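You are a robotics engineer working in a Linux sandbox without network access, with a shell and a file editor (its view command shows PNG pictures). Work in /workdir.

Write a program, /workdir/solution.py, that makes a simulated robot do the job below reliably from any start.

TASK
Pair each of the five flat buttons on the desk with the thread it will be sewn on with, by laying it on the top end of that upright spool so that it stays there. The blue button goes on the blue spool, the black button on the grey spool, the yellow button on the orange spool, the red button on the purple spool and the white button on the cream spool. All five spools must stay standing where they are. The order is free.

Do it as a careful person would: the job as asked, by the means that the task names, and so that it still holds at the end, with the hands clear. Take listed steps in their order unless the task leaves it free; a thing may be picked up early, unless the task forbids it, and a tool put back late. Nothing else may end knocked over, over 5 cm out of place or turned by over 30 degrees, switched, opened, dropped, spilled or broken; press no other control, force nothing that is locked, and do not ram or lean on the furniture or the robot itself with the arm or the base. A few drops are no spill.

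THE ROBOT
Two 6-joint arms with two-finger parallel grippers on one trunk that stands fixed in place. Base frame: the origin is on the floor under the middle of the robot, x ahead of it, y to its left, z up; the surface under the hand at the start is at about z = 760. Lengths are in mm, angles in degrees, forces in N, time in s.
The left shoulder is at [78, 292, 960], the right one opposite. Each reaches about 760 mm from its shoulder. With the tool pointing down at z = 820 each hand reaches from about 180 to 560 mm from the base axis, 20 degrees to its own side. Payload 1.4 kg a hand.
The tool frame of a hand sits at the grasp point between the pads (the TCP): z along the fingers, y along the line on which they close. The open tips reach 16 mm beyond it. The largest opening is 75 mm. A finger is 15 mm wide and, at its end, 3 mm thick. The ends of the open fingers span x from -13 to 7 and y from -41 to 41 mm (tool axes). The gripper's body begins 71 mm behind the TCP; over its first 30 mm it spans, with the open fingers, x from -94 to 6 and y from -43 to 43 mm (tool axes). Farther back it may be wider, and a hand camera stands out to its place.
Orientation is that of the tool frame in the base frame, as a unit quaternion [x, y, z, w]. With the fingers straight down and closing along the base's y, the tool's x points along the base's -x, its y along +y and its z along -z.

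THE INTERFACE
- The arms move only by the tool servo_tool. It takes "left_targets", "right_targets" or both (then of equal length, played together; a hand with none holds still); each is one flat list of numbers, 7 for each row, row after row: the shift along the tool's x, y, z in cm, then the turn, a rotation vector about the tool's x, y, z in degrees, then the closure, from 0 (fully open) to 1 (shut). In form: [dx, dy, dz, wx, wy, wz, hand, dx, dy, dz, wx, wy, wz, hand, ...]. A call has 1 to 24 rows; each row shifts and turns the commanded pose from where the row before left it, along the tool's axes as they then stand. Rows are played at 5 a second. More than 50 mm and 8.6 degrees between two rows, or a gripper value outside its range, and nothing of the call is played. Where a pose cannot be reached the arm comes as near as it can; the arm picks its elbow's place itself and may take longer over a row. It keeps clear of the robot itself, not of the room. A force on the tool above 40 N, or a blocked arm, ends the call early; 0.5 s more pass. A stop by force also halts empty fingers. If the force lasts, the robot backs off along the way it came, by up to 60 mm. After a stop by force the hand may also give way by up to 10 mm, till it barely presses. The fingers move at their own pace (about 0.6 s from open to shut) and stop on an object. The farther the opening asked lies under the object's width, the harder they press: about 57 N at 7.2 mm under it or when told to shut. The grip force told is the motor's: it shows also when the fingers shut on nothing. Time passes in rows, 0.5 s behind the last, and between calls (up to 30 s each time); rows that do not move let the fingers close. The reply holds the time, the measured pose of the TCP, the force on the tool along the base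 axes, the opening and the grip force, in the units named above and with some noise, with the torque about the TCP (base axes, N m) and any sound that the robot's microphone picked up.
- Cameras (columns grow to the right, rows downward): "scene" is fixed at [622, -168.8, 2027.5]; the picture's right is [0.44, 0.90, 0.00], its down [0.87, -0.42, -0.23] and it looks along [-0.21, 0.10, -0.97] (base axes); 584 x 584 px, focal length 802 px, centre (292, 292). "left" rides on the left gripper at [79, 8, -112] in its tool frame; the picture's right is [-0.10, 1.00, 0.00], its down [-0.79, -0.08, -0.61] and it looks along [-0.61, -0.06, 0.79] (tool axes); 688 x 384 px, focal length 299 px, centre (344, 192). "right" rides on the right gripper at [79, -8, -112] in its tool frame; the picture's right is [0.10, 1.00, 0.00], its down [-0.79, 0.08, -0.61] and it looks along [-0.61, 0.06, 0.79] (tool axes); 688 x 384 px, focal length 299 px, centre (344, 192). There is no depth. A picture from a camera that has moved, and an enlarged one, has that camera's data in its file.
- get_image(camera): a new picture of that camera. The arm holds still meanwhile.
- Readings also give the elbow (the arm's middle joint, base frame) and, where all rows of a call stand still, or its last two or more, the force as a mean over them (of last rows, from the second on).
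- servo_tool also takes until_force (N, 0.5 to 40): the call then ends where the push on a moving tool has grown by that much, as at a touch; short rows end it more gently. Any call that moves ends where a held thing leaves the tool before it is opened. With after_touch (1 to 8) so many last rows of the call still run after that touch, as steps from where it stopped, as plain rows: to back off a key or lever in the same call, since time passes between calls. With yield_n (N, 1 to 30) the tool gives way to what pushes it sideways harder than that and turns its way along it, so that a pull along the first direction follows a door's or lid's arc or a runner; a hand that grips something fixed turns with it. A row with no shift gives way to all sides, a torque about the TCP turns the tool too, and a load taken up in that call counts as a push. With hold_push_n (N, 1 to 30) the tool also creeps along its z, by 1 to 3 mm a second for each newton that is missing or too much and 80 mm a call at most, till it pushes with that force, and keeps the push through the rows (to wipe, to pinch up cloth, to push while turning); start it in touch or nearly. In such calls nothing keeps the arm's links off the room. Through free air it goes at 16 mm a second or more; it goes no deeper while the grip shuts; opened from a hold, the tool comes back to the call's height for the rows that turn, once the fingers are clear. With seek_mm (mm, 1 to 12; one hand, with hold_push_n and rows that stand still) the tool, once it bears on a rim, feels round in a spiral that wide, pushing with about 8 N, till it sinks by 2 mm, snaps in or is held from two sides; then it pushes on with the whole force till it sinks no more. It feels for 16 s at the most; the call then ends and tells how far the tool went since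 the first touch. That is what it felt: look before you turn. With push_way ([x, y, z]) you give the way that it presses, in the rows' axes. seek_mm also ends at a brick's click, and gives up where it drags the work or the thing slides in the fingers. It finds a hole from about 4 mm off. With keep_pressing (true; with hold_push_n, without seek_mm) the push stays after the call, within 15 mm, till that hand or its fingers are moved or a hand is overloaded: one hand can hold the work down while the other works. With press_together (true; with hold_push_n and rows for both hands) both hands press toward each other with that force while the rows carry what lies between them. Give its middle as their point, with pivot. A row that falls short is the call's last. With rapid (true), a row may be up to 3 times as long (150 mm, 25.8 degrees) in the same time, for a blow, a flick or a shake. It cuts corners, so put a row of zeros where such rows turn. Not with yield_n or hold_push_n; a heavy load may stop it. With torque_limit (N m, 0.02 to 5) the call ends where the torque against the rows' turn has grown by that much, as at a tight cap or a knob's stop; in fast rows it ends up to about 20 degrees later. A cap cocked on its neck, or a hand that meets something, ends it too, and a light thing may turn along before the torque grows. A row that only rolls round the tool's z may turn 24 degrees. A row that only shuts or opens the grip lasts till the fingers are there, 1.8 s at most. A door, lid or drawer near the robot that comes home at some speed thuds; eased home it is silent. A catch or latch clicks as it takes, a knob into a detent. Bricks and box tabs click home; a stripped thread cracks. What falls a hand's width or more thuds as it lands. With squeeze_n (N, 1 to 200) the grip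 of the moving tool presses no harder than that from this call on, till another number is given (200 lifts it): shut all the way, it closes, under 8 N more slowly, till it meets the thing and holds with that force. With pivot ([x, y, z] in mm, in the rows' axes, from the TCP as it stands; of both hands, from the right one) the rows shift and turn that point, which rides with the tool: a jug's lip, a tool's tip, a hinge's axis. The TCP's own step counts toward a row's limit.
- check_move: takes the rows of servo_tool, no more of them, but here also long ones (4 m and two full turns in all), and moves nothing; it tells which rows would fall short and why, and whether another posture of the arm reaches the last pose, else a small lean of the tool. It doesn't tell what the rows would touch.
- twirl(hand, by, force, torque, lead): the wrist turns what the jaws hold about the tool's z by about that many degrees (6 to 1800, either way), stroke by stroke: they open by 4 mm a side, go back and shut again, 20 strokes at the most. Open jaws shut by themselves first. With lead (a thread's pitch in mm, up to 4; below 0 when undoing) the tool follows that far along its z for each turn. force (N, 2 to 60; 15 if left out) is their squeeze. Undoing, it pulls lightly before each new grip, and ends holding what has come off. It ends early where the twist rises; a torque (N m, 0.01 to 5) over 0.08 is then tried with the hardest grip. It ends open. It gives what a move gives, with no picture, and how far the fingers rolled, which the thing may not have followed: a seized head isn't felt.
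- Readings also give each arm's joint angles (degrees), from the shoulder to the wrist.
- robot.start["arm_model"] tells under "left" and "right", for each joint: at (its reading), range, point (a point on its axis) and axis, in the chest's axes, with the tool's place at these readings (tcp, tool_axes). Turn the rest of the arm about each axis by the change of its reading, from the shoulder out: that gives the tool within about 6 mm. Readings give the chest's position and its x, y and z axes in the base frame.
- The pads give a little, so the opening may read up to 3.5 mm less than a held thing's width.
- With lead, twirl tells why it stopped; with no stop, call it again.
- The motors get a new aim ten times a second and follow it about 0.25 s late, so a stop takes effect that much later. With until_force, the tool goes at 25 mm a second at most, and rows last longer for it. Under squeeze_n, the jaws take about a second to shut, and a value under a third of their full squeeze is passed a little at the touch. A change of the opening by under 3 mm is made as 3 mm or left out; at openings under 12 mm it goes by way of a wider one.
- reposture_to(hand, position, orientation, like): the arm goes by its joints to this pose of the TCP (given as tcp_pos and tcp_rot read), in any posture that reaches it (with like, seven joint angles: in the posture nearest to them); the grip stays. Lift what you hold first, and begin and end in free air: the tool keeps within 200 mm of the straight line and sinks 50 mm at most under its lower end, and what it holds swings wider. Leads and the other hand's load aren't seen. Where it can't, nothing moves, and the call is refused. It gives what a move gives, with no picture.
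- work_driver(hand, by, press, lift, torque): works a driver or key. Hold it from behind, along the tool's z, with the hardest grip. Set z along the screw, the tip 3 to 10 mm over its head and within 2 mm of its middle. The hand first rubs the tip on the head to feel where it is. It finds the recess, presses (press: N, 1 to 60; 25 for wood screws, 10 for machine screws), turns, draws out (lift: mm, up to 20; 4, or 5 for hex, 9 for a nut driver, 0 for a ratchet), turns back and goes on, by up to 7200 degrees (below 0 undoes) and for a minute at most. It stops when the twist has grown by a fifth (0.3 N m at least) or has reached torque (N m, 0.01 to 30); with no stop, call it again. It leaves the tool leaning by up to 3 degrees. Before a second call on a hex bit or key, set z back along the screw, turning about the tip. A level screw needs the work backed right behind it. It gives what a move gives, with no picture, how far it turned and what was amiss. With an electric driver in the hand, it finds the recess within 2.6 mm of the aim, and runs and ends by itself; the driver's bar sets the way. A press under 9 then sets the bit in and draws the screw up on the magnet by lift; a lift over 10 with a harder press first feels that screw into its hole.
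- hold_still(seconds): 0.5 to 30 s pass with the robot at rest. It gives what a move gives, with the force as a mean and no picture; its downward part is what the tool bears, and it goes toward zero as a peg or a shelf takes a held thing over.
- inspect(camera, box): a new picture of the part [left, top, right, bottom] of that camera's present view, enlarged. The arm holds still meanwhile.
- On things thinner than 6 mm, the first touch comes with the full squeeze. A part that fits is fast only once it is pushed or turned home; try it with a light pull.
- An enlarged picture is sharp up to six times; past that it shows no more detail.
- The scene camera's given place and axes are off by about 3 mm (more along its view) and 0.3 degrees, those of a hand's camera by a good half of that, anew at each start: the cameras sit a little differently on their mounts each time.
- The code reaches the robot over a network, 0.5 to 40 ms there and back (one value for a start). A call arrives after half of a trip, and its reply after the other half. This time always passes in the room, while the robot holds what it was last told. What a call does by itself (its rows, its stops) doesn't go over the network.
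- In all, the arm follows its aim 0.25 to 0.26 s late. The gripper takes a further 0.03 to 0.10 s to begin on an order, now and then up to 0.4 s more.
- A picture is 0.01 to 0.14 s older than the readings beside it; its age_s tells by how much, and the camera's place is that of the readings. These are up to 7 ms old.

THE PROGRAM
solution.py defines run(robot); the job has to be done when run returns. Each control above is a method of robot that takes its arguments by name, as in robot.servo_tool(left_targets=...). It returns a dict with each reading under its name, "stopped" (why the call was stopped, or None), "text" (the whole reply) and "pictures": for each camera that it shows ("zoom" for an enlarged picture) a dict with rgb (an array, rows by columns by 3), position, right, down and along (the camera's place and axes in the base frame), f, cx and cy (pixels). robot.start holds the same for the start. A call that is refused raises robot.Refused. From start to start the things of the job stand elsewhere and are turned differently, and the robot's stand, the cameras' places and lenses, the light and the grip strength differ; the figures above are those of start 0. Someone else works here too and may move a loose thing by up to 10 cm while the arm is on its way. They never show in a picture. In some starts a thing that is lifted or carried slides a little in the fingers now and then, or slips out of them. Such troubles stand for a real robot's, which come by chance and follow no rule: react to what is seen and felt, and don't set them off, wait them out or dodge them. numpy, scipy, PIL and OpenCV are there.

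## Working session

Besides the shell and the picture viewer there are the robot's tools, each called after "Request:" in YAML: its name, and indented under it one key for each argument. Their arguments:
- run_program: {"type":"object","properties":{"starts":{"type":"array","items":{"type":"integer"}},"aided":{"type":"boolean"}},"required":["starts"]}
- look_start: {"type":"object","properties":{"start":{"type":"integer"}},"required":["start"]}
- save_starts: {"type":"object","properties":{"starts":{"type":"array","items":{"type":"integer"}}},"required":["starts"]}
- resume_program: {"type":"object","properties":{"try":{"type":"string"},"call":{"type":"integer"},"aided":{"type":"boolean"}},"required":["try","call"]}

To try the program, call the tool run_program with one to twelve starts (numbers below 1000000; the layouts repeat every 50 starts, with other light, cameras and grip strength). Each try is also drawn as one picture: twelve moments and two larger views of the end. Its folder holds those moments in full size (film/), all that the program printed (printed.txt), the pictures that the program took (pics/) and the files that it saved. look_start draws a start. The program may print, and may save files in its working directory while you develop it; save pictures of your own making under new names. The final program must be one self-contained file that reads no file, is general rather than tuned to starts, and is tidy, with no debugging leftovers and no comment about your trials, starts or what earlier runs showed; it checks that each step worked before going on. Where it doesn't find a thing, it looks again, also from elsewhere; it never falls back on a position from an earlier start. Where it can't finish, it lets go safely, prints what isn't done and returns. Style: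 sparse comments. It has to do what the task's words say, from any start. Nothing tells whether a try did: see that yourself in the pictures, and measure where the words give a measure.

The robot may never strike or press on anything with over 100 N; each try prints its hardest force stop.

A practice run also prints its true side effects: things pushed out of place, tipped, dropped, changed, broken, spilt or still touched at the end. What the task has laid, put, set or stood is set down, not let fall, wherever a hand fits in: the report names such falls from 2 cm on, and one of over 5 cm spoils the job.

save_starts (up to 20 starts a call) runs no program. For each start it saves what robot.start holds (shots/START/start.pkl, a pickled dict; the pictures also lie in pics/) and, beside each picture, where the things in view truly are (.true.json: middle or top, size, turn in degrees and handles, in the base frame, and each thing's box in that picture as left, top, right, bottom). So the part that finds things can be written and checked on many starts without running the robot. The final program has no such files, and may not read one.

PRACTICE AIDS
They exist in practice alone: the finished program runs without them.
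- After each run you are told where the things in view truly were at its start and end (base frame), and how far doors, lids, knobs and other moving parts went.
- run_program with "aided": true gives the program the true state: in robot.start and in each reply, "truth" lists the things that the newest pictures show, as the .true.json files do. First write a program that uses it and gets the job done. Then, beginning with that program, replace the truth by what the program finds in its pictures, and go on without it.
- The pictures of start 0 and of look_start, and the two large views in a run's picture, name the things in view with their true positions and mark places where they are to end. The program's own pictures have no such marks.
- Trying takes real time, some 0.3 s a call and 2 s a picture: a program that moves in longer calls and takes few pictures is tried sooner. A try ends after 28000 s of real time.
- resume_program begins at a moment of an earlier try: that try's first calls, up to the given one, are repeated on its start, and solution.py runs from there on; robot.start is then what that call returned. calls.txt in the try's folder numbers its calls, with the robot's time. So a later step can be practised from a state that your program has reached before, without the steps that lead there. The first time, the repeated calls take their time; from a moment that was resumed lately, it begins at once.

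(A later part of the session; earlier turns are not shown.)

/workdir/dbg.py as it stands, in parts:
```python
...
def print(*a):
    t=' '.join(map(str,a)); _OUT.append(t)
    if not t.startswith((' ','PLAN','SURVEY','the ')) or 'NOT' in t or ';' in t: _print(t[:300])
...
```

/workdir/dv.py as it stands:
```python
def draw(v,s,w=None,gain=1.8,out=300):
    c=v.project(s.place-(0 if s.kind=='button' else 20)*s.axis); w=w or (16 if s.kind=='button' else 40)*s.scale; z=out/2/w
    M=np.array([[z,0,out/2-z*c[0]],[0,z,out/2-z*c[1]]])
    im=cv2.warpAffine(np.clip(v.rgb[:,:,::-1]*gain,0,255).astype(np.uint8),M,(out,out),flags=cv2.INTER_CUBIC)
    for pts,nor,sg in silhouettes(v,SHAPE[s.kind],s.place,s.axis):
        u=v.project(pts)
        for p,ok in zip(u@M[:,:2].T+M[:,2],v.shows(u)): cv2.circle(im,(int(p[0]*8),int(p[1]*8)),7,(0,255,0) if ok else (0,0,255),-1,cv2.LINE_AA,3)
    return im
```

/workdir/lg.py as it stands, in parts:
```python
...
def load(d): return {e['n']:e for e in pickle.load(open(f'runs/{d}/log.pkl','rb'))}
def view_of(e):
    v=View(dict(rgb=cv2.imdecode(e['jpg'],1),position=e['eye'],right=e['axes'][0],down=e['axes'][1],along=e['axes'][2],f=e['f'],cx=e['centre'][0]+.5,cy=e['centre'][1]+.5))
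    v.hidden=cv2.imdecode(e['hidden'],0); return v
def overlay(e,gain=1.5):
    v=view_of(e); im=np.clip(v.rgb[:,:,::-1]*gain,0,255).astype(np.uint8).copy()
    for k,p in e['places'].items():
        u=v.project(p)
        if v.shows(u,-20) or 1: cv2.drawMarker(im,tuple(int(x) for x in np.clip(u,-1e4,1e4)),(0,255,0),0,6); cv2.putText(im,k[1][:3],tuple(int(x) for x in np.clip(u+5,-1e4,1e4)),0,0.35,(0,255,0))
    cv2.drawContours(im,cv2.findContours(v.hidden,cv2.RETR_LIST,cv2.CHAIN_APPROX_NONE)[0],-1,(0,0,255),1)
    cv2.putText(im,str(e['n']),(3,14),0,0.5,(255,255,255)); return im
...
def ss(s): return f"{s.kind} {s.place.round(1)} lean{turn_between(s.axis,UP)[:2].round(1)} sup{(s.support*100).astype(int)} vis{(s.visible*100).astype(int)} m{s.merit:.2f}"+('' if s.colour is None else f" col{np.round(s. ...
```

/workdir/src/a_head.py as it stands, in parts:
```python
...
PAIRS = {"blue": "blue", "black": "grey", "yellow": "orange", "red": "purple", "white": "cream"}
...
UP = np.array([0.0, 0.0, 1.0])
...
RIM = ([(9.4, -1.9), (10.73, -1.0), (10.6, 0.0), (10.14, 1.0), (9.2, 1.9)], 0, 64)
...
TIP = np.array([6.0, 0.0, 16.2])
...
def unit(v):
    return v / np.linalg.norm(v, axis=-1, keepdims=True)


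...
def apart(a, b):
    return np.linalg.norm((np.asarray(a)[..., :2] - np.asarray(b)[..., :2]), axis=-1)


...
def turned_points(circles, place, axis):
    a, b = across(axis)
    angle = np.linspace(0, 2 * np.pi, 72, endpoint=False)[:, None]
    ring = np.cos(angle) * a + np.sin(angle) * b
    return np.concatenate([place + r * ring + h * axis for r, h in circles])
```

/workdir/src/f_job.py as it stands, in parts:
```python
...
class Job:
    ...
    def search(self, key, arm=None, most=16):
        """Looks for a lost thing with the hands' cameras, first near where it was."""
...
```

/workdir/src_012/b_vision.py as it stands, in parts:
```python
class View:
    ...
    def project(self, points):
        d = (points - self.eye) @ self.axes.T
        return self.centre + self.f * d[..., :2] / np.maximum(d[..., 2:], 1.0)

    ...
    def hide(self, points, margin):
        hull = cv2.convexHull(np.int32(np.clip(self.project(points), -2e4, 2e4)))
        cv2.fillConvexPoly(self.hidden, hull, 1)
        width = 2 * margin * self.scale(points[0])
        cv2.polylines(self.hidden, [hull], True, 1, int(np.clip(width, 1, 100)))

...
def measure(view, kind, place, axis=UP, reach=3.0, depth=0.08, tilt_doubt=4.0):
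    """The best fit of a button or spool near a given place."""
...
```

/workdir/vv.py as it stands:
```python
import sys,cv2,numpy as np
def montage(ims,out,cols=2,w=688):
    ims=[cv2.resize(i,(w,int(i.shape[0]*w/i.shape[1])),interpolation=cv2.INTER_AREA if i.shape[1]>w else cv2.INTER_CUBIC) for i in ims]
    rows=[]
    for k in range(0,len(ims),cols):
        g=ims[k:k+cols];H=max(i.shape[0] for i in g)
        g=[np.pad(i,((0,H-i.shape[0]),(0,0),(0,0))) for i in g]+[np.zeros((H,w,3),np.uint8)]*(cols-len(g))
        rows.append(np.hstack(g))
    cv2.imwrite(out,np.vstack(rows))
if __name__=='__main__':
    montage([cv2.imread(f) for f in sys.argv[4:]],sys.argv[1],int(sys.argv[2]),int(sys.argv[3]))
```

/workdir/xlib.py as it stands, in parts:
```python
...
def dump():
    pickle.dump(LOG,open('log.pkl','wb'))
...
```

```bash
cd /workdir && awk '/^PLAN yellow/{f=1} /^SURVEY/{f=0} f' runs/013_start27/log.txt | grep -v "dshift\|seen" | cut -c1-190; ls runs/013_start27
```

```text
PLAN yellow left 42 -30 real 248
  travel left to [359.3 -93.4 869.9] miss[0.5 0.5 3.4] t=109.1
  #34 CALIB left True [ 0.4 -0.9 -1.2]
   #35 ok  purple spool [451.7  35.3 812.1] lean[-2.4 -3. ] sup[100 100  98  93] vis[100 100  98 100] m0.66 col[-28  36 -78] mv[-0.5  0.4]
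   #35 ok  orange spool [527.5 -55.6 797.2] lean[-1.1  1.7] sup[100  83  81  90] vis[100 100 100 100] m0.52 col[ 0 55 62] mv[ 0.6 -0.6]
   #35 ok  blue button [ 516.2 -236.3  799.5] lean[-1.5 -2.3] sup[100] vis[100] m0.71 col[ 28 -22 -39] mv[-0.1  0.2]
   #35 OUT black button [ 438.6 -136.9  822.9] lean[-2.4  2.6] sup[85] vis[100] m0.58 col[-65   0  -2] mv[0. 0.]
   #35 ok  yellow button [ 434.2 -124.8  745. ] lean[-0.7 -1.6] sup[92] vis[100] m0.69 col[ 48  16 142] mv[-0.   0.1]
   #36 ok  black button [ 462.4 -160.3  822.7] lean[-1.   2.3] sup[81] vis[100] m0.53 col[-63  -4  -8] mv[0.1 0.3]
PLAN yellow left 42 -30 real 265
  travel left to [ 437.6 -137.6  861.9] miss[-3.1 -5.2  6.2] t=113.7
  step to [ 437.6 -137.6  841.9] miss[ 0.2 -2.1  3. ] rot[-0.4 -0.2  0. ] F[1.1, -2.5, 2.3]
   #37 ok  orange spool [524.2 -66.3 814.1] lean[ 0.1 -0.3] sup[100  83  90  78] vis[100 100 100 100] m0.54 col[-7 56 65] mv[-0.1 -0.3]
   #37 ok  grey spool [ 470.8 -164.1  814.7] lean[ 0.1 -0.7] sup[60 37 92 81] vis[100 100 100 100] m0.44 col[-69   1  -6] mv[0.4 0.3]
   #37 OUT black button [ 594.5 -248.6  759.5] lean[-2.1  1.2] sup[87] vis[75] m0.42 col[-71  -7  -2] mv[0. 0.]
   #37 OUT red button [ 625.2 -256.   747.2] lean[1.1 1.1] sup[83] vis[76] m0.39 col[-48  -9  -5] mv[0. 0.]
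   #38 LOOKFAIL ('button', 'black') button [ 597.1 -252.7  762.3] lean[-1.1  0.1] sup[65] vis[100] m0.41 col[-67  -6  -8]
  step to [ 437.6 -137.6  829.9] miss[-2.3  1.4 -2.3] rot[0.7 0.3 0.1] F[-3.1, 2.5, 1.6]
   #39 ok  yellow button [ 435.6 -136.8  763.9] lean[-1.  -0.9] sup[100] vis[100] m0.68 col[ 50  17 158] mv[ 0.  -0.1]
   target in tool [44.7 -1.3 65.7] tip z 64.6
  step to [ 437.6 -137.7  829.9] miss[ 1.1 -0.7  0.3] rot[-0.2 -0.1  0. ] F[-0.6, -0.4, -1.7]
   #40 ok  yellow button [ 436.2 -136.8  764.1] lean[-0.7 -0.8] sup[98] vis[100] m0.70 col[ 50  16 161] mv[ 0.2 -0.2]
   target in tool [50.  -0.2 65. ] tip z 67.6
  HOME yellow h=68 None miss[ 0.6  0.1 -0.4]
  step to [ 437.8 -137.9  796.9] miss[-1.2 -0.7 -1.2] rot[ 0.   0.  -0.1] F[-5.6, 7.4, 2.6]
   #41 ok  yellow button [ 434.  -137.5  762.7] lean[-1.5 -1.8] sup[98] vis[100] m0.69 col[ 51  17 154] mv[-0.4 -0. ]
   target in tool [27.  -0.6 40.5] tip z 34.0
  HOME yellow h=35 None miss[ 0.2  0.4 -1. ]
  step to [ 437.4 -137.9  771.9] miss[ 1.1 -1.2  1.6] rot[0.  0.1 0.1] F[0.2, -0.6, 1.4]
   #42 ok  yellow button [ 431.9 -134.2  764.5] lean[-0.6 -1.3] sup[81] vis[100] m0.56 col[ 54  18 163] mv[-0.3  0.3]
   target in tool [13.3  0.4 21.9] tip z 11.0
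  step to [ 437.2 -137.6  771.9] miss[-1.5  1.9 -5.9] rot[ 0.1  0.5 -0. ] F[4.0, -3.2, -1.7]
   #43 ok  yellow button [ 434.3 -135.9  763.8] lean[-0.5 -0.6] sup[81] vis[100] m0.56 col[ 53  17 154] mv[ 0.2 -0.2]
   target in tool [ 4.3 -1.2 19.4] tip z 3.2
  step to [ 437.4 -137.8  771.9] miss[-0.7  1.9 -4.1] rot[0.3 0.3 0.1] F[-0.6, 1.6, -1.7]
   #44 ok  yellow button [ 434.2 -136.2  763.2] lean[-0.4 -0.7] sup[81] vis[100] m0.55 col[ 54  18 153] mv[-0.1 -0. ]
   target in tool [ 6.6 -1.9 20.2] tip z 5.3
  step to [ 437.3 -137.8  771.9] miss[-0.4  0.3 -2. ] rot[0.3 0.2 0.1] F[-1.2, 1.6, -2.1]
   #45 ok  yellow button [ 434.  -136.7  763. ] lean[-0.5 -0.6] sup[82] vis[100] m0.56 col[ 56  18 159] mv[-0.2  0. ]
   target in tool [ 9.2 -1.2 21. ] tip z 7.6
  HOME yellow h=10 None miss[ 0.5  1.1 -2.4]
  step to [ 437.1 -137.8  764.9] miss[0.8 0.2 1.9] rot[-0.2 -0.2  0. ] F[0.8, -0.2, 0.9]
  step to [ 437.1 -137.8  761.9] miss[ 1.7 -1.5  3.4] rot[-0.5 -0.4  0. ] F[-4.8, 7.2, 1.8]
  step to [ 437.1 -137.8  759.4] miss[ 1.5 -0.6  3.2] rot[-0.3 -0.4  0.1] F[0.6, 0.4, 1.4]
  step to [ 437.1 -137.8  756.9] miss[ 2.2 -1.7  4.8] rot[-0.5 -0.5  0.1] F[-4.0, 5.3, 2.6]
  step to [ 437.1 -137.8  761. ] miss[ 2.5 -0.8  1.6] rot[-0.3 -0.4 -0. ] F[2.4, -2.5, -2.7]
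   #46 ok  yellow button [ 435.4 -135.7  762.8] lean[-0.5 -0.6] sup[81] vis[100] m0.55 col[ 54  18 152] mv[-0.1  0.1]
   target in tool [ 6.   0.3 13.8] tip z 0.2
  step to [ 438.8 -139.1  772.1] miss[1.  1.  0.7] rot[-0.1 -0.1  0. ] F[-3.7, 5.3, -1.5]
  step to [ 437.  -137.7  771.9] miss[ 0.1 -0.4  2.1] rot[-0.3 -0.3 -0. ] F[3.7, -4.4, -1.3]
   #47 ok  yellow button [ 435.  -136.9  762.8] lean[-0.3 -0.4] sup[84] vis[100] m0.56 col[ 55  17 158] mv[-0. -0.]
   target in tool [12.4 -0.6 23.5] tip z 11.6
  HOME yellow h=10 None miss[0.6 0.3 1.6]
  step to [ 437.  -137.7  764.9] miss[ 0.7 -1.2  3.4] rot[-0.4 -0.3 -0.2] F[-6.5, 8.2, 2.4]
  step to [ 437.  -137.7  761.9] miss[0.6 1.5 0.6] rot[ 0.2 -0.1  0. ] F[-4.4, 5.0, 1.1]
  step to [ 437.  -137.7  759.4] miss[ 0.1 -0.2  3. ] rot[-0.1 -0.1 -0.1] F[-2.5, 2.0, 0.7]
  step to [ 437.  -137.7  761.7] miss[1.3 0.3 1. ] rot[-0.2 -0.2  0. ] F[-2.1, 2.4, 0.5]
   #48 ok  yellow button [ 436.5 -135.4  761.7] lean[-0.4 -0.6] sup[85] vis[100] m0.56 col[ 53  17 151] mv[-0.2  0.3]
   target in tool [ 5.1  0.5 15.2] tip z 0.6
  gap 0 -> 20.4 force 21.6 
   #49 HELD [ 6.7  0.3 14.2] axis[-38.6  -0.1 -42.3] fit[ 6.7  0.3 14.2] [-39.   -0.4] open 20.4 sup0.86 m0.53
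  step to [ 436.6 -138.7  861.9] miss[-1.3  0.9 -2.8] rot[0.1 0.1 0. ] F[-0.2, -0.2, -2.7]
   #50 HELD [ 6.5  0.1 14.3] axis[-38.4  -0.  -42.5] fit[ 6.5  0.1 14.3] [-38.2   0. ] open 20.4 sup0.77 m0.60
  travel left to [520.9 -67.1 861.9] miss[-0.1 -1.4  6.5] t=141.3
   #51 ok  blue button [ 522.4 -254.6  818.1] lean[-1.1 -2.1] sup[96] vis[100] m0.69 col[ 30 -36 -51] mv[-0.  -0.1]
   #51 OUT black button [ 468.5 -170.8  816.1] lean[-1.  -1.9] sup[95] vis[68] m0.37 col[-101   -7  -12] mv[0. 0.]
   #51 OUT yellow button [550.  -89.3 815.8] lean[-0.9  0.1] sup[78] vis[100] m0.39 col[32 17 93] mv
   #52 ok  black button [ 467.4 -162.6  819. ] lean[0.8 0.8] sup[85] vis[100] m0.53 col[-83  -6 -13] mv[0.1 0.1]
   #53 LOOKFAIL ('button', 'yellow') button [554.2 -86.2 810.5] lean[-2.4 -1.2] sup[51] vis[100] m0.35 col[28 17 97]
   #54 HELD [ 6.8  0.3 14.2] axis[-38.5  -0.2 -42.5] fit[ 3.8  0.1 19.6] [-38.6  -0.6] open 20.4 sup0.78 m0.56
  step to [520.9 -67.1 842. ] miss[-0.3  0.   2.7] rot[ 0.1 -0.1  0.2] F[0.7, -1.5, 0.9]
   #55 ok  orange spool [521.3 -67.9 816.4] lean[ 0.3 -0. ] sup[100  83  93  87] vis[100 100  77 100] m0.50 col[-13  59  66] mv[-0.  0.]
   target in tool [25.9 -0.5 37.1] tip z 86.8
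  HOME orange h=24 None miss[-0.8  1.   3.8]
   #56 HELD [ 6.6  0.3 14.2] axis[-38.1  -0.2 -42.8] fit[ 4.5  0.1 17.9] [-37.4  -0.3] open 20.4 sup0.81 m0.55
  step to [520.9 -67.1 827. ] miss[ 0.2 -0.9  1.4] rot[-0.1 -0.1 -0.1] F[-0.1, 0.5, 1.4]
   #57 ok  orange spool [521.4 -67.3 817.6] lean[0.1 0.2] sup[87 50 93 84] vis[100 100 100 100] m0.53 col[-19  58  64] mv[ 0.1 -0.1]
   target in tool [14.9  0.8 23.4] tip z 69.3
  HOME orange h=9 None miss[-0.2 -0.5  1.6]
  step to [520.9 -67.1 825.1] miss[-0.7 -0.1 -0.7] rot[0.2 0.3 0. ] F[-2.4, 1.4, 0.1]
  step to [520.9 -67.1 820.9] miss[ 0.1 -0.9 -0.4] rot[-0.1 -0.1 -0. ] F[2.3, -1.1, 1.2]
  step to [520.9 -67.1 819. ] miss[ 1.  -0.8  0.9] rot[-0.3 -0.3  0. ] F[2.4, -1.9, 2.4]
   #58 HELD [ 6.6  0.2 14.1] axis[-38.2  -0.1 -42.7] fit[ 5.4  0.1 16.1] [-38.4  -0. ] open 20.4 sup0.80 m0.54
   #59 ok  orange spool [520.7 -67.2 818. ] lean[-0.1  0.1] sup[100   0 100  90] vis[50  0 88 65] m0.39 col[-29  61  61] mv[-0.1  0. ]
   target in tool [ 9.7  0.5 16.1] tip z 60.4
  gap 40.0 -> 40.4 force 0.0 
  step to [523.3 -67.8 861.9] miss[-1.5  0.7 -6. ] rot[ 0.4  0.5 -0.2] F[1.0, -0.6, -1.8]
   #60 ok  yellow button [523.8 -69.8 822.7] lean[-0.7 -1. ] sup[93] vis[100] m0.59 col[ 62  21 112] mv[ 1.2 -0.9]
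   target in tool [25.4 -1.7 43. ] tip z 92.8
  travel left to [427.8   7.7 910. ] miss[ 4.2 -0.5 -2.4] t=153.8
  travel left to [225 500 960] miss[ 0.1 -4.4 -0.3] t=158.0
calls.txt
film
film.png
fits0.jpg
fits1.jpg
fits2.jpg
log.pkl
log.txt
pics
printed.txt
solution.py
steps.pkl
```

```bash
cd /workdir && python - <<'E'
exec(open('lg.py').read().split("if __name__")[0])
L=load('013_start27')
montage([overlay(L[n]) for n in (37,48,50,57,58,59,60)],'v/a.png',2,688)
E
grep -n "SURVEY" runs/013_start27/log.txt
```

```text
14:SURVEY lost set() paired [] real 43
102:SURVEY lost set() paired ['blue'] real 144
188:SURVEY lost set() paired ['blue', 'black'] real 243
314:SURVEY lost set() paired ['blue', 'black', 'yellow'] real 380
405:SURVEY lost set() paired ['blue', 'black', 'yellow', 'red'] real 476
481:SURVEY lost set() paired ['blue', 'black', 'yellow', 'red', 'white'] real 553
```

View /workdir/v/a.png

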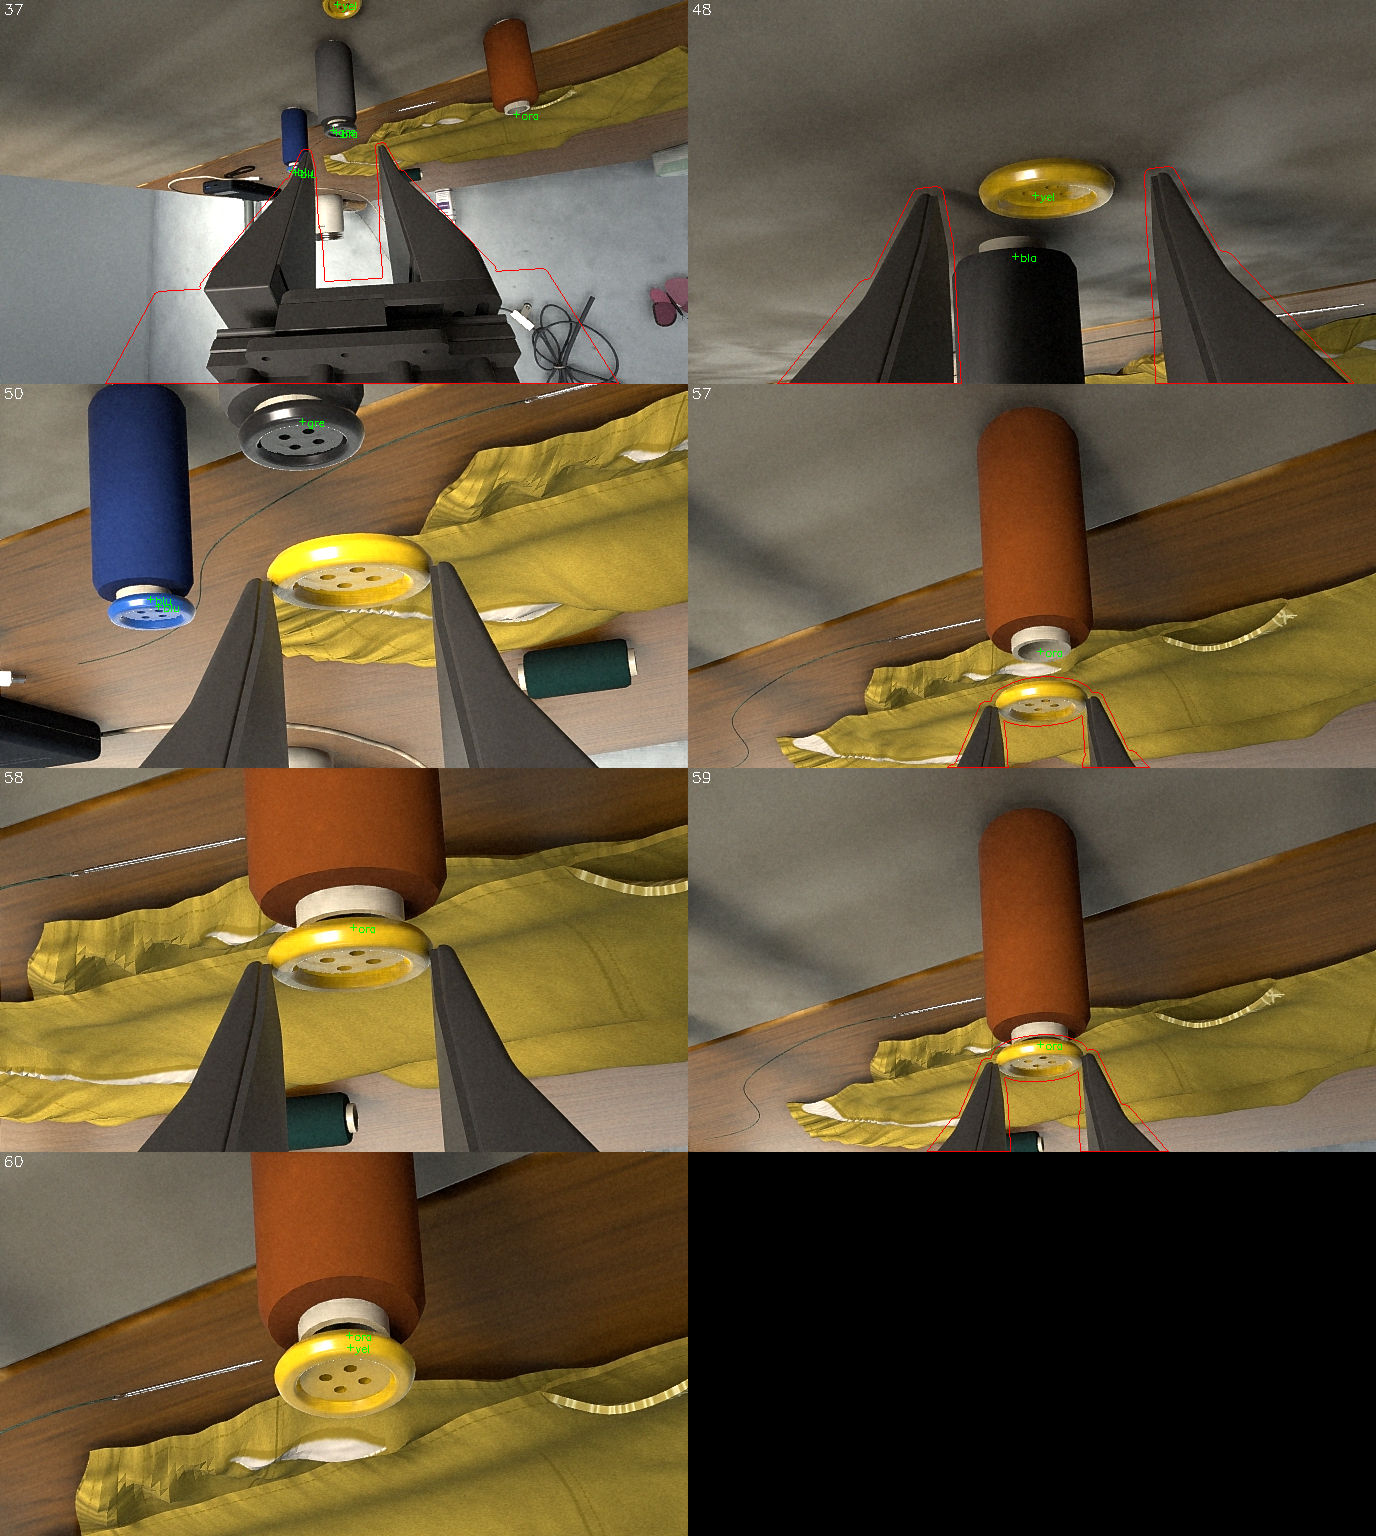

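```bash
cd /workdir && python - <<'E'
import pickle
L=pickle.load(open('runs/013_start27/log.pkl','rb'))
e=[x for x in L if x['n']==59][0]
print(e['truth'])
print(e['held'],e['args'])
E
cat dv.py | head -50; nproc
```

```text
[{'name': 'button', 'centre': [516.0, -250.0, 820.0], 'size': [22.0, 21.0, 4.0], 'yaw': -120.0, 'tilt': 0, 'foot_top_z': [818.0, 822.0]}, {'name': 'thread spool', 'centre': [515.0, -251.0, 789.0], 'size': [25.0, 25.0, 58.0], 'yaw': -124.0, 'tilt': 0, 'foot_top_z': [760.0, 818.0]}, {'name': 'button', 'centre': [461.0, -165.0, 820.0], 'size': [22.0, 21.0, 4.0], 'yaw': 78.0, 'tilt': 0, 'foot_top_z': [818.0, 822.0]}, {'name': 'thread spool', 'centre': [461.0, -166.0, 789.0], 'size': [25.0, 25.0, 58.0], 'yaw': 144.0, 'tilt': 0, 'foot_top_z': [760.0, 818.0]}, {'name': 'button', 'centre': [519.0, -71.0, 820.0], 'size': [22.0, 21.0, 4.0], 'yaw': 2.0, 'tilt': 0, 'foot_top_z': [818.0, 822.0]}, {'name': 'thread spool', 'centre': [514.0, -68.0, 789.0], 'size': [25.0, 25.0, 58.0], 'yaw': 165.0, 'tilt': 0, 'foot_top_z': [760.0, 818.0]}, {'name': 'thread spool', 'centre': [449.0, 21.0, 789.0], 'size': [25.0, 25.0, 58.0], 'yaw': -166.0, 'tilt': 0, 'foot_top_z': [760.0, 818.0]}, {'name': 'button', 'centre': [413.0, 226.0, 762.0], 'size': [22.0, 21.0, 4.0], 'yaw': -135.0, 'tilt': 0, 'foot_top_z': [760.0, 764.0]}, {'name': 'thread spool', 'centre': [515.0, 190.0, 789.0], 'size': [25.0, 25.0, 58.0], 'yaw': 105.0, 'tilt': 0, 'foot_top_z': [760.0, 818.0]}, {'name': 'threaded needle', 'centre': [590.0, -153.0, 760.0], 'size': [1.0, 1.0, 44.0], 'yaw': -9.0, 'tilt': 90, 'foot_top_z': [760.0, 761.0]}, {'name': 'pair of shorts', 'centre': [717.0, -96.0, 766.0], 'corners': [[764.0, 155.0, 763.0], [700.0, 105.0, 766.0], [655.0, -321.0, 762.0], [782.0, -314.0, 761.0]], 'top_z':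 782.0, 'own_corners': [[639.0, 37.0, 761.0], [625.0, 41.0, 761.0], [655.0, -321.0, 762.0], [605.0, -198.0, 762.0]], 'lies_open': 0.56}, {'name': 'sewing thread', 'centre': [635.0, -318.0, 760.0], 'corners': [[693.0, -459.0, 760.0], [587.0, -174.0, 760.0], [587.0, -174.0, 760.0], [693.0, -459.0, 760.0]], 'top_z': 760.0}, {'name': 'thread spool', 'centre': [852.0, -268.0, 772.0], 'size': [25.0, 25.0, 58.0], 'yaw': -16.0, 'tilt': 90, 'foot_top_z': [758.0, 787.0]}, {'name': 'wrist strap', 'centre': [626.0, -480.0, 762.0], 'corners': [[641.0, -516.0, 762.0], [624.0, -438.0, 762.0], [616.0, -440.0, 762.0], [627.0, -518.0, 762.0]], 'top_z': 762.0}]
(array([ 6.57382408,  0.20555287, 14.10636994]), array([-0.66643136, -0.00176173, -0.74556431])) (array([520.94764891, -67.10261435, 796.        ]), np.float64(93.73610056388492))
def draw(v,s,w=None,gain=1.8,out=300):
    c=v.project(s.place-(0 if s.kind=='button' else 20)*s.axis); w=w or (16 if s.kind=='button' else 40)*s.scale; z=out/2/w
    M=np.array([[z,0,out/2-z*c[0]],[0,z,out/2-z*c[1]]])
    im=cv2.warpAffine(np.clip(v.rgb[:,:,::-1]*gain,0,255).astype(np.uint8),M,(out,out),flags=cv2.INTER_CUBIC)
    for pts,nor,sg in silhouettes(v,SHAPE[s.kind],s.place,s.axis):
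        u=v.project(pts)
        for p,ok in zip(u@M[:,:2].T+M[:,2],v.shows(u)): cv2.circle(im,(int(p[0]*8),int(p[1]*8)),7,(0,255,0) if ok else (0,0,255),-1,cv2.LINE_AA,3)
    return im
2
```

```bash
cd /workdir && cat > t18.py <<'E'
exec(open('lg.py').read().split("if __name__")[0])
import re
rows=[]
def nums(s): return np.array(re.findall(r'-?\d+\.?\d*',s),float)
for d in sorted(glob.glob('runs/01[1-9]_start*')+glob.glob('runs/02*_start*')):
    d=d[5:]
    try: L=load(d)
    except Exception: continue
    lines=open(f'runs/{d}/log.txt').read().split('\n')
    fits=[];last=None
    for l in lines:
        if l.startswith('PLAN'): _,name,side,tilt,head=l.split()[:5]
        m=re.search(r'#(\d+) HELD \[(.*?)\] axis\[(.*?)\] fit\[(.*?)\].*open ([\d.]+) sup([\d.]+) m([\d.]+)',l)
        if 'gap 0' in l: fits=[]; pre=tgt; pre_n=last
        if m: fits.append((int(m[1]),nums(m[2]),nums(m[4]),float(m[5]),float(m[7])))
        m=re.search(r'#(\d+) ok',l)
        if m: last=int(m[1])
        m=re.search(r'target in tool \[(.*?)\]',l)
        if m: tgt=nums(m[1])
        if 'gap 40' in l:
            e=L[last]; R=e['rot']; cam=(e['eye']-e['tcp'])@R
            sp=e['places']['spool',PAIRS[name]]
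            T=L[last+1]['truth']; T0=e['truth']
            def off(T):
                S=min((np.array(t['centre']) for t in T if t['name']=='thread spool'),key=lambda c:apart(c,sp))
                B=min((np.array(t['centre']) for t in T if t['name']=='button'),key=lambda c:apart(c,sp))
                return B-S-[0,0,29]
            fw=unit(R[:,2]*[1,1,0]-R[:,0]*[1,1,0]); F=np.array([fw,np.cross(UP,fw),UP])
            true=F@off(T0); land=F@off(T)
            est=F@R@(e['held'][0]-tgt)
            ray=F@R@unit(e['held'][0]-cam)
            rr=lambda p:np.linalg.norm(p-cam)-np.linalg.norm(TIP-cam)
            rows.append(dict(d=d,name=name,tilt=int(tilt),true=true,land=land,est=est,ray=ray,held=rr(e['held'][0]),pre=rr(pre),fits=[rr(f[2]) for f in fits],ns=[f[0] for f in fits],open=fits[-1][3],last=last,pre_n=pre_n,hw=F@R@(e['held'][0]-TIP)))
pickle.dump(rows,open('rows.pkl','wb'))
np.set_printoptions(precision=1)
for r in sorted(rows,key=lambda r:(r['tilt'],r['name'])):
    if r['tilt']>=int(sys.argv[1]): print(f"{r['d']:12s}{r['name']:7s}{r['tilt']:3d} true{r['true']} land{r['land'][:2]} est{r['est']} rangeerr {(r['true']-r['est'])@r['ray']:5.1f} held{r['held']:5.1f} pre{r['pre']:5.1f} fits{np.array(r['fits'])} hw{r['hw']} op{r['open']}")
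for t in (6,12,18,24,30,36,42):
    q=[r for r in rows if r['tilt']==t]
    if q: print(t,len(q),'land mean',np.mean([r['land'][:2] for r in q],0),'sd',np.std([r['land'][:2] for r in q],0),'err',np.mean([r['true']-r['est'] for r in q],0),np.std([r['true']-r['est'] for r in q],0))
for n in PAIRS:
    q=[r for r in rows if r['name']==n]
    print(n,len(q),'land mean',np.mean([r['land'][:2] for r in q],0),'sd',np.std([r['land'][:2] for r in q],0),'err',np.mean([r['true']-r['est'] for r in q],0),np.std([r['true']-r['est'] for r in q],0),'held',np.mean([r['held'] for r in q]).round(1),'pre',np.mean([r['pre'] for r in q]).round(1),'fits',np.mean([np.median(r['fits']) for r in q]).round(1))
E
python t18.py 24
```

```text
012_start19 black   24 true[-0.1 -1.   2. ] land[-0.1 -1. ] est[-0.5 -0.6  2.1] rangeerr   0.4 held  0.3 pre  1.8 fits[ 2.9  0.3 -0.2  0.2 -1. ] hw[1.1 0.  1. ] op20.5
013_start14 black   24 true[-1.1 -0.9  2. ] land[-1.1 -0.9] est[-1.1 -0.6  2.4] rangeerr   0.2 held -0.2 pre  1.0 fits[ 1.7  0.7 -0.5 -0.2 -1.1] hw[0.5 0.1 1.1] op20.6
013_start2  blue    24 true[-1.1 -0.9  2. ] land[-1.1 -0.9] est[-1.3 -0.7  2.4] rangeerr   0.4 held  1.1 pre  1.6 fits[0.7 2.2 1.9 1.6 1.5] hw[2.1 0.1 0.9] op20.6
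011_start0  red     24 true[0.7 1.2 2. ] land[0.7 1.2] est[-0.9  0.7  3. ] rangeerr   1.9 held -2.4 pre  0.4 fits[ 0.6 -0.9 -1.5  1.7  0.8] hw[-1.2  0.   2.4] op20.6
011_start16 red     24 true[-1.1  0.8  2. ] land[-1.1  0.8] est[-1.8  0.4  2.5] rangeerr   0.8 held -2.2 pre -0.6 fits[-0.9 -0.9 -2.6 -1.3 -0.5] hw[-1.4  0.   1.8] op20.5
013_start10 red     24 true[-1.  -0.3  2. ] land[-1.2  0.7] est[-0.6  0.1  2. ] rangeerr  -0.3 held -0.2 pre  1.0 fits[ 0.3  0.4 -0.7  0.1  0.6] hw[ 0.7 -0.1  1.3] op21.0
013_start14 red     24 true[-1.  -0.3  3. ] land[-1.  -0.3] est[-0.2 -0.2  3. ] rangeerr  -0.6 held  0.6 pre -0.1 fits[-0.2 -0.2 -0.9  1.   0.5] hw[ 1.1 -0.2  0.5] op20.6
013_start17 red     24 true[1.6 1.5 2. ] land[1.6 1.5] est[0.1 1.3 3.1] rangeerr   1.9 held -1.9 pre  0.1 fits[-1.6  0.7 -0.7 -1.7 -2.4] hw[-0.7  0.   2.4] op20.7
012_start19 white   24 true[ 2.2 -0.6  2. ] land[ 2.2 -0.6] est[ 0.7 -0.7  3.6] rangeerr   2.1 held -0.8 pre  1.1 fits[-1.4  1.4  1.4  2.1 -0.3] hw[0.9 0.  2.6] op20.5
012_start23 white   24 true[ 2. -1.  3.] land[ 2. -1.] est[ 1.  -0.8  3.8] rangeerr   1.3 held  2.0 pre  0.6 fits[1.2 5.9 3.3 3.1 1.2] hw[3.5 0.  1.3] op20.4
012_start6  white   24 true[3.  0.5 2. ] land[3.  0.5] est[1.3 0.5 3.9] rangeerr   2.4 held -2.7 pre -1.1 fits[-1.9  0.2 -0.   0.1 -2.6] hw[-1.2  0.2  2.8] op20.5
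013_start8  white   24 true[ 2.1 -0.7  2. ] land[ 2.1 -0.7] est[ 0.6 -0.8  2.9] rangeerr   1.7 held -0.4 pre  0.4 fits[ 0.  -0.2  1.2  0.9  0.1] hw[1.4 0.1 2.6] op20.6
012_start19 yellow  24 true[4.4 0.9 2. ] land[3.2 0.2] est[1.7 0.7 3.6] rangeerr   3.2 held -0.3 pre  1.6 fits[-0.1  6.9  5.3  5.8  2. ] hw[ 1.2 -0.   2.2] op20.3
012_start3  yellow  24 true[3.2 0.3 2. ] land[ 2.9 -0.7] est[ 0.3 -0.4  3.5] rangeerr   3.2 held -0.0 pre  2.1 fits[ 3.5  7.1  6.5 10.6  6.2] hw[ 2.2 -0.2  3.2] op20.5
013_start10 yellow  24 true[ 2.9 -0.9  3. ] land[3.2 0. ] est[-0.3 -0.3  4.9] rangeerr   3.7 held -2.5 pre -0.6 fits[-1.1  1.   0.9  2.4 -0.9] hw[-1.4 -0.1  2.6] op20.9
013_start17 yellow  24 true[1.2 0.7 2. ] land[1.2 0.7] est[0.7 0.7 2.4] rangeerr   0.6 held  2.8 pre  1.3 fits[2.2 4.4 3.2 1.4 1.2] hw[ 4.6 -0.   1.6] op20.7
013_start8  yellow  24 true[ 1.9 -0.5  3. ] land[ 1.9 -0.5] est[-0.1 -0.2  3.8] rangeerr   2.2 held -1.9 pre  0.3 fits[-0.7  2.8  3.2  1.2  1.2] hw[-0.7 -0.1  2.4] op20.4
012_start6  black   30 true[0. 0. 2.] land[0. 0.] est[-0.6 -0.1  2.4] rangeerr   0.7 held -1.9 pre  1.1 fits[ 1.8 -3.2 -2.6 -2.4 -0.9] hw[-1.3 -0.1  1.6] op20.7
013_start8  red     30 true[ 0.2 -1.   2. ] land[ 0.2 -1. ] est[-0.7 -0.6  2.8] rangeerr   1.2 held -1.5 pre  1.4 fits[-0.7  0.5 -2.1 -1.4  0.2] hw[-0.8 -0.   1.5] op20.6
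011_start4  white   30 true[ 2.2 -1.8  2. ] land[ 2.2 -1.8] est[-0.1 -1.4  3.5] rangeerr   2.7 held -0.4 pre -0.4 fits[-1.  -0.3  4.4  0.9 -0.5] hw[0.9 0.2 2.4] op20.6
013_start17 white   30 true[2.  0.4 2. ] land[2.  0.4] est[0.5 0.1 2.9] rangeerr   1.7 held -1.1 pre  1.0 fits[-2.4 -1.1 -0.6  0.7 -1.9] hw[-0.2  0.1  1.8] op20.7
011_start1  yellow  30 true[ 1.9 -0.5  2. ] land[ 1.9 -0.5] est[ 0.5 -0.6  2.8] rangeerr   1.7 held -1.7 pre  0.4 fits[-0.5  0.4 -1.3  0.4  1.1] hw[-0.9 -0.1  1.9] op20.8
011_start16 yellow  30 true[2.9 0.8 2. ] land[2.9 0.8] est[1.4 0.4 2.7] rangeerr   1.6 held -2.5 pre  0.2 fits[-2.2 -0.6 -2.5  2.4  1.7] hw[-2.1 -0.   1.5] op20.8
012_start23 yellow  30 true[ 2.2 -0.4  3. ] land[ 2.5 -1.3] est[ 0.5 -0.7  3. ] rangeerr   1.5 held -0.1 pre -0.2 fits[2.8 2.8 4.7 3.7 3.7] hw[ 0.6 -0.2  1.6] op20.4
013_start15 yellow  30 true[0. 0. 3.] land[0.2 1. ] est[-0.2  0.3  3.8] rangeerr   0.6 held  1.3 pre  1.4 fits[1.3 7.6 8.8 7.2 6.4] hw[ 2.  -0.   0.9] op20.4
013_start7  yellow  30 true[0. 0. 2.] land[0. 0.] est[-1.3 -0.1  3. ] rangeerr   1.7 held -2.0 pre -0.6 fits[-2.   1.2  3.   2.1  0.9] hw[-1.3 -0.   1.7] op20.4
011_start1  blue    36 true[0. 0. 2.] land[0. 0.] est[-1.  -0.1  2.9] rangeerr   1.3 held -3.5 pre -1.6 fits[-3.1 -5.1 -5.1 -5.1 -4.8] hw[-3.2 -0.1  1.5] op20.5
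012_start13 yellow  36 true[-0.9 -0.4  2. ] land[-0.9 -0.4] est[-0.8 -0.9  1.3] rangeerr  -0.4 held  1.5 pre  0.4 fits[-1.4  5.5  0.6  5.4  6.5] hw[ 1.9 -0.6  0.7] op20.7
011_start4  blue    42 true[0. 0. 2.] land[0. 0.] est[-0.  -0.2  2.3] rangeerr   0.1 held -1.9 pre -0.2 fits[-5.3 -5.5 -5.9 -5.5 -6.1] hw[-1.7 -0.   0.7] op20.6
012_start6  red     42 true[1.9 0.6 2. ] land[1.9 0.6] est[-0.7  0.4  2.6] rangeerr   2.6 held -3.3 pre  0.0 fits[-2.3 -4.6 -4.5 -4.  -6.2] hw[-3.   0.2  1.3] op20.7
011_start16 white   42 true[ 2. -2.  2.] land[ 2. -2.] est[-0.  -1.8  2.8] rangeerr   2.2 held -3.8 pre  0.4 fits[-2.8 -4.7 -5.2 -6.1 -3.5] hw[-3.3  0.2  1.8] op20.8
012_start29 white   42 true[1.9 1.2 2. ] land[1.9 1.2] est[0.8 1.2 3. ] rangeerr   1.3 held -1.0 pre  1.2 fits[-0.2  0.5 -0.3 -4.7 -1. ] hw[-0.4  0.1  1.9] op20.7
012_start27 yellow  42 true[1.8 0.8 2. ] land[1.8 0.8] est[-0.3  0.9  2.7] rangeerr   2.3 held -3.6 pre -0.5 fits[-3.5  2.8 -2.6 -5.  -1.6] hw[-3.3 -0.3  1.6] op20.4
013_start27 yellow  42 true[ 5.8 -0.8  2. ] land[ 5.8 -0.8] est[ 1.  -0.3  3.6] rangeerr   5.1 held -2.1 pre -0.4 fits[-2.1 -1.9  4.   2.2  0.2] hw[-1.8  0.2  1.2] op20.4
6 1 land mean [ 0.8 -1.2] sd [0. 0.] err [ 0.1 -0.1  0. ] [0. 0. 0.]
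12 60 land mean [ 0.1 -0. ] sd [1.1 0.6] err [ 0.4 -0.1 -0.7] [0.8 0.3 0.7]
18 25 land mean [0.5 0.2] sd [1.1 0.5] err [ 0.6 -0.1 -0.8] [0.7 0.4 0.6]
24 17 land mean [ 1.1 -0. ] sd [1.6 0.8] err [ 1.2 -0.  -0.9] [1.1 0.3 0.6]
30 9 land mean [ 1.3 -0.3] sd [1.1 0.9] err [ 1.3  0.  -0.8] [0.6 0.3 0.4]
36 2 land mean [-0.5 -0.2] sd [0.5 0.2] err [ 0.5  0.3 -0.1] [0.5 0.2 0.8]
42 6 land mean [ 2.2 -0. ] sd [1.7 1.1] err [ 2.1 -0.1 -0.8] [1.5 0.2 0.4]
blue 24 land mean [0.3 0.1] sd [0.9 0.5] err [ 0.5 -0.  -0.9] [0.6 0.3 0.6] held 0.6 pre 1.1 fits 0.6
black 24 land mean [-0.3 -0.1] sd [1.1 0.6] err [ 0.1 -0.2 -0.3] [0.8 0.3 0.6] held 0.4 pre 2.0 fits 0.7
yellow 24 land mean [ 1.2 -0.2] sd [1.7 0.7] err [ 1.1 -0.1 -0.7] [1.3 0.4 0.6] held -0.2 pre 0.3 fits 1.9
red 24 land mean [0.3 0.2] sd [1.1 0.8] err [ 0.7 -0.  -0.6] [0.9 0.3 0.7] held -0.1 pre 1.3 fits 0.4
white 24 land mean [ 1.1 -0.1] sd [1.2 0.8] err [ 1.   0.  -1.1] [0.7 0.2 0.6] held 0.6 pre 0.6 fits 1.0
```

```bash
cd /workdir && python - <<'E'
import pickle,numpy as np
np.set_printoptions(precision=2,suppress=True)
R=pickle.load(open('rows.pkl','rb'))
for lo,hi in((0,18),(24,42),(30,42)):
    q=[r for r in R if lo<=r['tilt']<=hi]
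    y=np.array([r['held']+(r['true']-r['est'])@r['ray'] for r in q])
    print(lo,hi,len(q),'y mean',y.mean().round(2),y.std().round(2))
    for n,f in dict(held=lambda r:r['held'],pre=lambda r:r['pre'],med=lambda r:np.median(r['fits']),f0=lambda r:r['fits'][0],mix=lambda r:0.75*r['pre']+0.25*np.median(r['fits'])).items():
        e=y-np.array([f(r) for r in q]); print('  ',n,e.mean().round(2),e.std().round(2),'min/max',e.min().round(1),e.max().round(1))
    A=np.array([[1,r['pre'],np.median(r['fits']),r['tilt']] for r in q]); c=np.linalg.lstsq(A,y,rcond=None)[0]; print('  ',c,(y-A@c).std())
    print('   hw true',np.mean([r['hw']+(r['true']-r['est'])@r['ray']*r['ray'] for r in q],0),np.std([r['hw']+(r['true']-r['est'])@r['ray']*r['ray'] for r in q],0))
E
```

```text
0 18 86 y mean 1.55 1.04
   held 0.81 1.0 min/max -3.5 2.7
   pre 0.27 1.37 min/max -3.3 3.2
   med 0.38 0.8 min/max -1.8 2.2
   f0 0.41 1.12 min/max -1.9 3.9
   mix 0.3 1.13 min/max -2.5 2.9
   [ 2.88 -0.19  0.64 -0.13] 0.6885342440486063
   hw true [ 3.41 -0.01  1.09] [1.42 0.1  0.37]
24 42 34 y mean 0.49 1.52
   held 1.56 1.2 min/max -0.6 5.1
   pre 0.07 1.38 min/max -2.3 3.4
   med 0.17 2.09 min/max -5.3 3.8
   f0 1.03 1.72 min/max -2.9 5.1
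   mix 0.1 1.08 min/max -1.4 3.3
   [0.08 0.19 0.37 0.01] 0.9871339187574372
   hw true [ 1.2  -0.04  0.98] [1.81 0.14 0.4 ]
30 42 17 y mean 0.03 1.47
   held 1.65 1.18 min/max -0.4 5.1
   pre -0.18 1.53 min/max -2.3 3.4
   med 0.6 2.62 min/max -5.3 3.8
   f0 1.41 1.83 min/max -2.9 5.1
   mix 0.01 1.21 min/max -1.4 3.3
   [-1.11 -0.08  0.34  0.04] 1.0004000609443524
   hw true [ 0.44 -0.09  0.85] [1.59 0.16 0.39]
```

```bash
cd /workdir && python - <<'E'
import pickle,numpy as np
np.set_printoptions(precision=2,suppress=True)
R=pickle.load(open('rows.pkl','rb'))
for r in R:
    r['y']=r['held']+(r['true']-r['est'])@r['ray']
    r['pz']=r['held']+(1.0-r['hw'][2])/r['ray'][2]
    r['med']=np.median(r['fits']); r['mean']=np.mean(r['fits'])
for lo,hi in((0,18),(24,42),(30,42),(0,42)):
    q=[r for r in R if lo<=r['tilt']<=hi]
    y=np.array([r['y'] for r in q])
    print(lo,hi,len(q),'elev',np.degrees(np.arcsin(-np.mean([r['ray'][2] for r in q]))).round())
    for n,f in dict(pz=lambda r:r['pz'],a=lambda r:0.6*r['pz']+0.4*r['med'],b=lambda r:0.5*r['pz']+0.25*r['med']+0.25*r['pre'],c=lambda r:0.4*r['pz']+0.3*r['med']+0.3*r['pre'],d=lambda r:0.4*r['pz']+0.3*r['mean']+0.3*r['pre'],e=lambda r:0.7*r['pz']+0.3*r['mean']).items():
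        e=y-np.array([f(r) for r in q]); print('  ',n,e.mean().round(2),e.std().round(2),'min/max',e.min().round(1),e.max().round(1))
    A=np.array([[1,r['pz'],r['pre'],r['med']] for r in q]); c=np.linalg.lstsq(A,y,rcond=None)[0]; print('  ',c,(y-A@c).std())
for r in R:
    if r['tilt']>=36: print(r['d'],r['name'],*[f"{k} {r[k]:.1f}" for k in ('y','pz','pre','med')])
E
```

```text
0 18 86 elev 45.0
   pz -0.13 0.53 min/max -1.4 1.5
   a 0.07 0.58 min/max -1.2 1.6
   b 0.1 0.67 min/max -1.4 1.6
   c 0.14 0.72 min/max -1.5 1.7
   d 0.12 0.7 min/max -1.5 1.7
   e 0.0 0.55 min/max -1.2 1.6
   [-0.1   1.01 -0.06  0.04] 0.5287959322856448
24 42 34 elev 30.0
   pz 0.12 1.03 min/max -1.6 4.6
   a 0.14 1.12 min/max -1.8 3.8
   b 0.12 0.9 min/max -0.9 3.8
   c 0.12 0.93 min/max -1.2 3.7
   d 0.14 0.88 min/max -1.1 3.6
   e 0.16 0.98 min/max -1.6 3.9
   [ 0.26  0.48 -0.02  0.2 ] 0.8311672093768108
30 42 17 elev 25.0
   pz 0.43 1.24 min/max -1.6 4.6
   a 0.5 1.39 min/max -1.7 3.8
   b 0.32 1.12 min/max -0.9 3.8
   c 0.3 1.14 min/max -1.2 3.7
   d 0.31 1.05 min/max -0.9 3.6
   e 0.49 1.18 min/max -0.8 3.9
   [ 0.35  0.36 -0.25  0.22] 0.9353228761632568
0 42 120 elev 40.0
   pz -0.06 0.72 min/max -1.6 4.6
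   a 0.09 0.78 min/max -1.8 3.8
   b 0.1 0.74 min/max -1.4 3.8
   c 0.14 0.78 min/max -1.5 3.7
   d 0.13 0.75 min/max -1.5 3.6
   e 0.05 0.7 min/max -1.6 3.9
   [ 0.24  0.73 -0.07  0.14] 0.665767521155308
011_start1 blue y -2.3 pz -2.3 pre -1.6 med -5.1
011_start16 white y -1.5 pz -1.1 pre 0.4 med -4.7
011_start4 blue y -1.8 pz -2.8 pre -0.2 med -5.5
012_start13 yellow y 1.1 pz 0.8 pre 0.4 med 5.4
012_start27 yellow y -1.3 pz -1.9 pre -0.5 med -2.6
012_start29 white y 0.3 pz 2.0 pre 1.2 med -0.3
012_start6 red y -0.6 pz -2.3 pre 0.0 med -4.5
013_start27 yellow y 3.0 pz -1.6 pre -0.4 med 0.2
```

```bash
cd /workdir && grep "seen \(yellow\|orange\)" runs/013_start27/log.txt | cut -c1-110; python - <<'E'
exec(open('lg.py').read().split("if __name__")[0])
L=load('013_start27')
ims=[]
for n in (57,58,59):
    e=L[n]; v=view_of(e); R=e['rot']; cam=(e['eye']-e['tcp'])@R
    hp=e['tcp']+R@e['held'][0]; ha=R@e['held'][1]
    if n==58:
        v0=view_of(e)
        v.hide(turned_points(RIM[0],hp,ha),0.8)
    s=measure(v,'spool',e['places']['spool','orange'],reach=2.5,depth=0.03)
    print(n,ss(s),'range',np.linalg.norm(s.place-v.eye),'sd',np.sqrt(np.diag(s.spread)),'tip',np.linalg.norm(TIP-cam),v.f)
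    ims.append(draw(v,s,w=22*s.scale,out=650,gain=1.3))
    if n==58:
        b=measure(v0,'button',hp,ha,3,0.05,8); print(ss(b),np.linalg.norm(b.place-v.eye)); ims.append(draw(v0,b,out=650,gain=1.3))
        c=v0.project(hp)
montage(ims,'v/a.png',2,650)
E
```

```text
    seen orange spool [520.4 -66.2 818. ] lean[0.  0.2] sup[ 89 100 100  96] vis[100 100 100 100] m0.64 col[-1
    seen yellow button [ 437.6 -137.7  761.9] lean[-1.   0.7] sup[89] vis[100] m0.71 col[ 48  16 153]
    seen orange spool [520.4 -66.2 818. ] lean[0.  0.2] sup[ 89 100 100  87] vis[100 100 100 100] m0.64 col[-1
    seen yellow button [ 437.6 -137.7  761.9] lean[-0.7  0.5] sup[90] vis[100] m0.72 col[ 48  16 152]
    seen orange spool [520.4 -66.2 818. ] lean[0.  0.2] sup[ 89 100 100  90] vis[100 100 100 100] m0.64 col[-1
    seen yellow button [ 437.6 -137.7  761.9] lean[-1.2  0.4] sup[92] vis[100] m0.72 col[ 49  16 155]
    seen yellow button [525.4 -69.8 819.9] lean[-0.1  1.9] sup[93] vis[100] m0.72 col[ 50  15 161]
    seen yellow button [525.4 -69.8 819.9] lean[-0.1  1.8] sup[93] vis[100] m0.73 col[ 52  15 163]
    seen yellow button [525.4 -69.8 819.9] lean[-0.1  2. ] sup[93] vis[100] m0.73 col[ 51  15 161]Traceback (most recent call last):
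  File "<stdin>", line 11, in <module>
NameError: name 'ss' is not defined. Did you mean: 'sys'?
```

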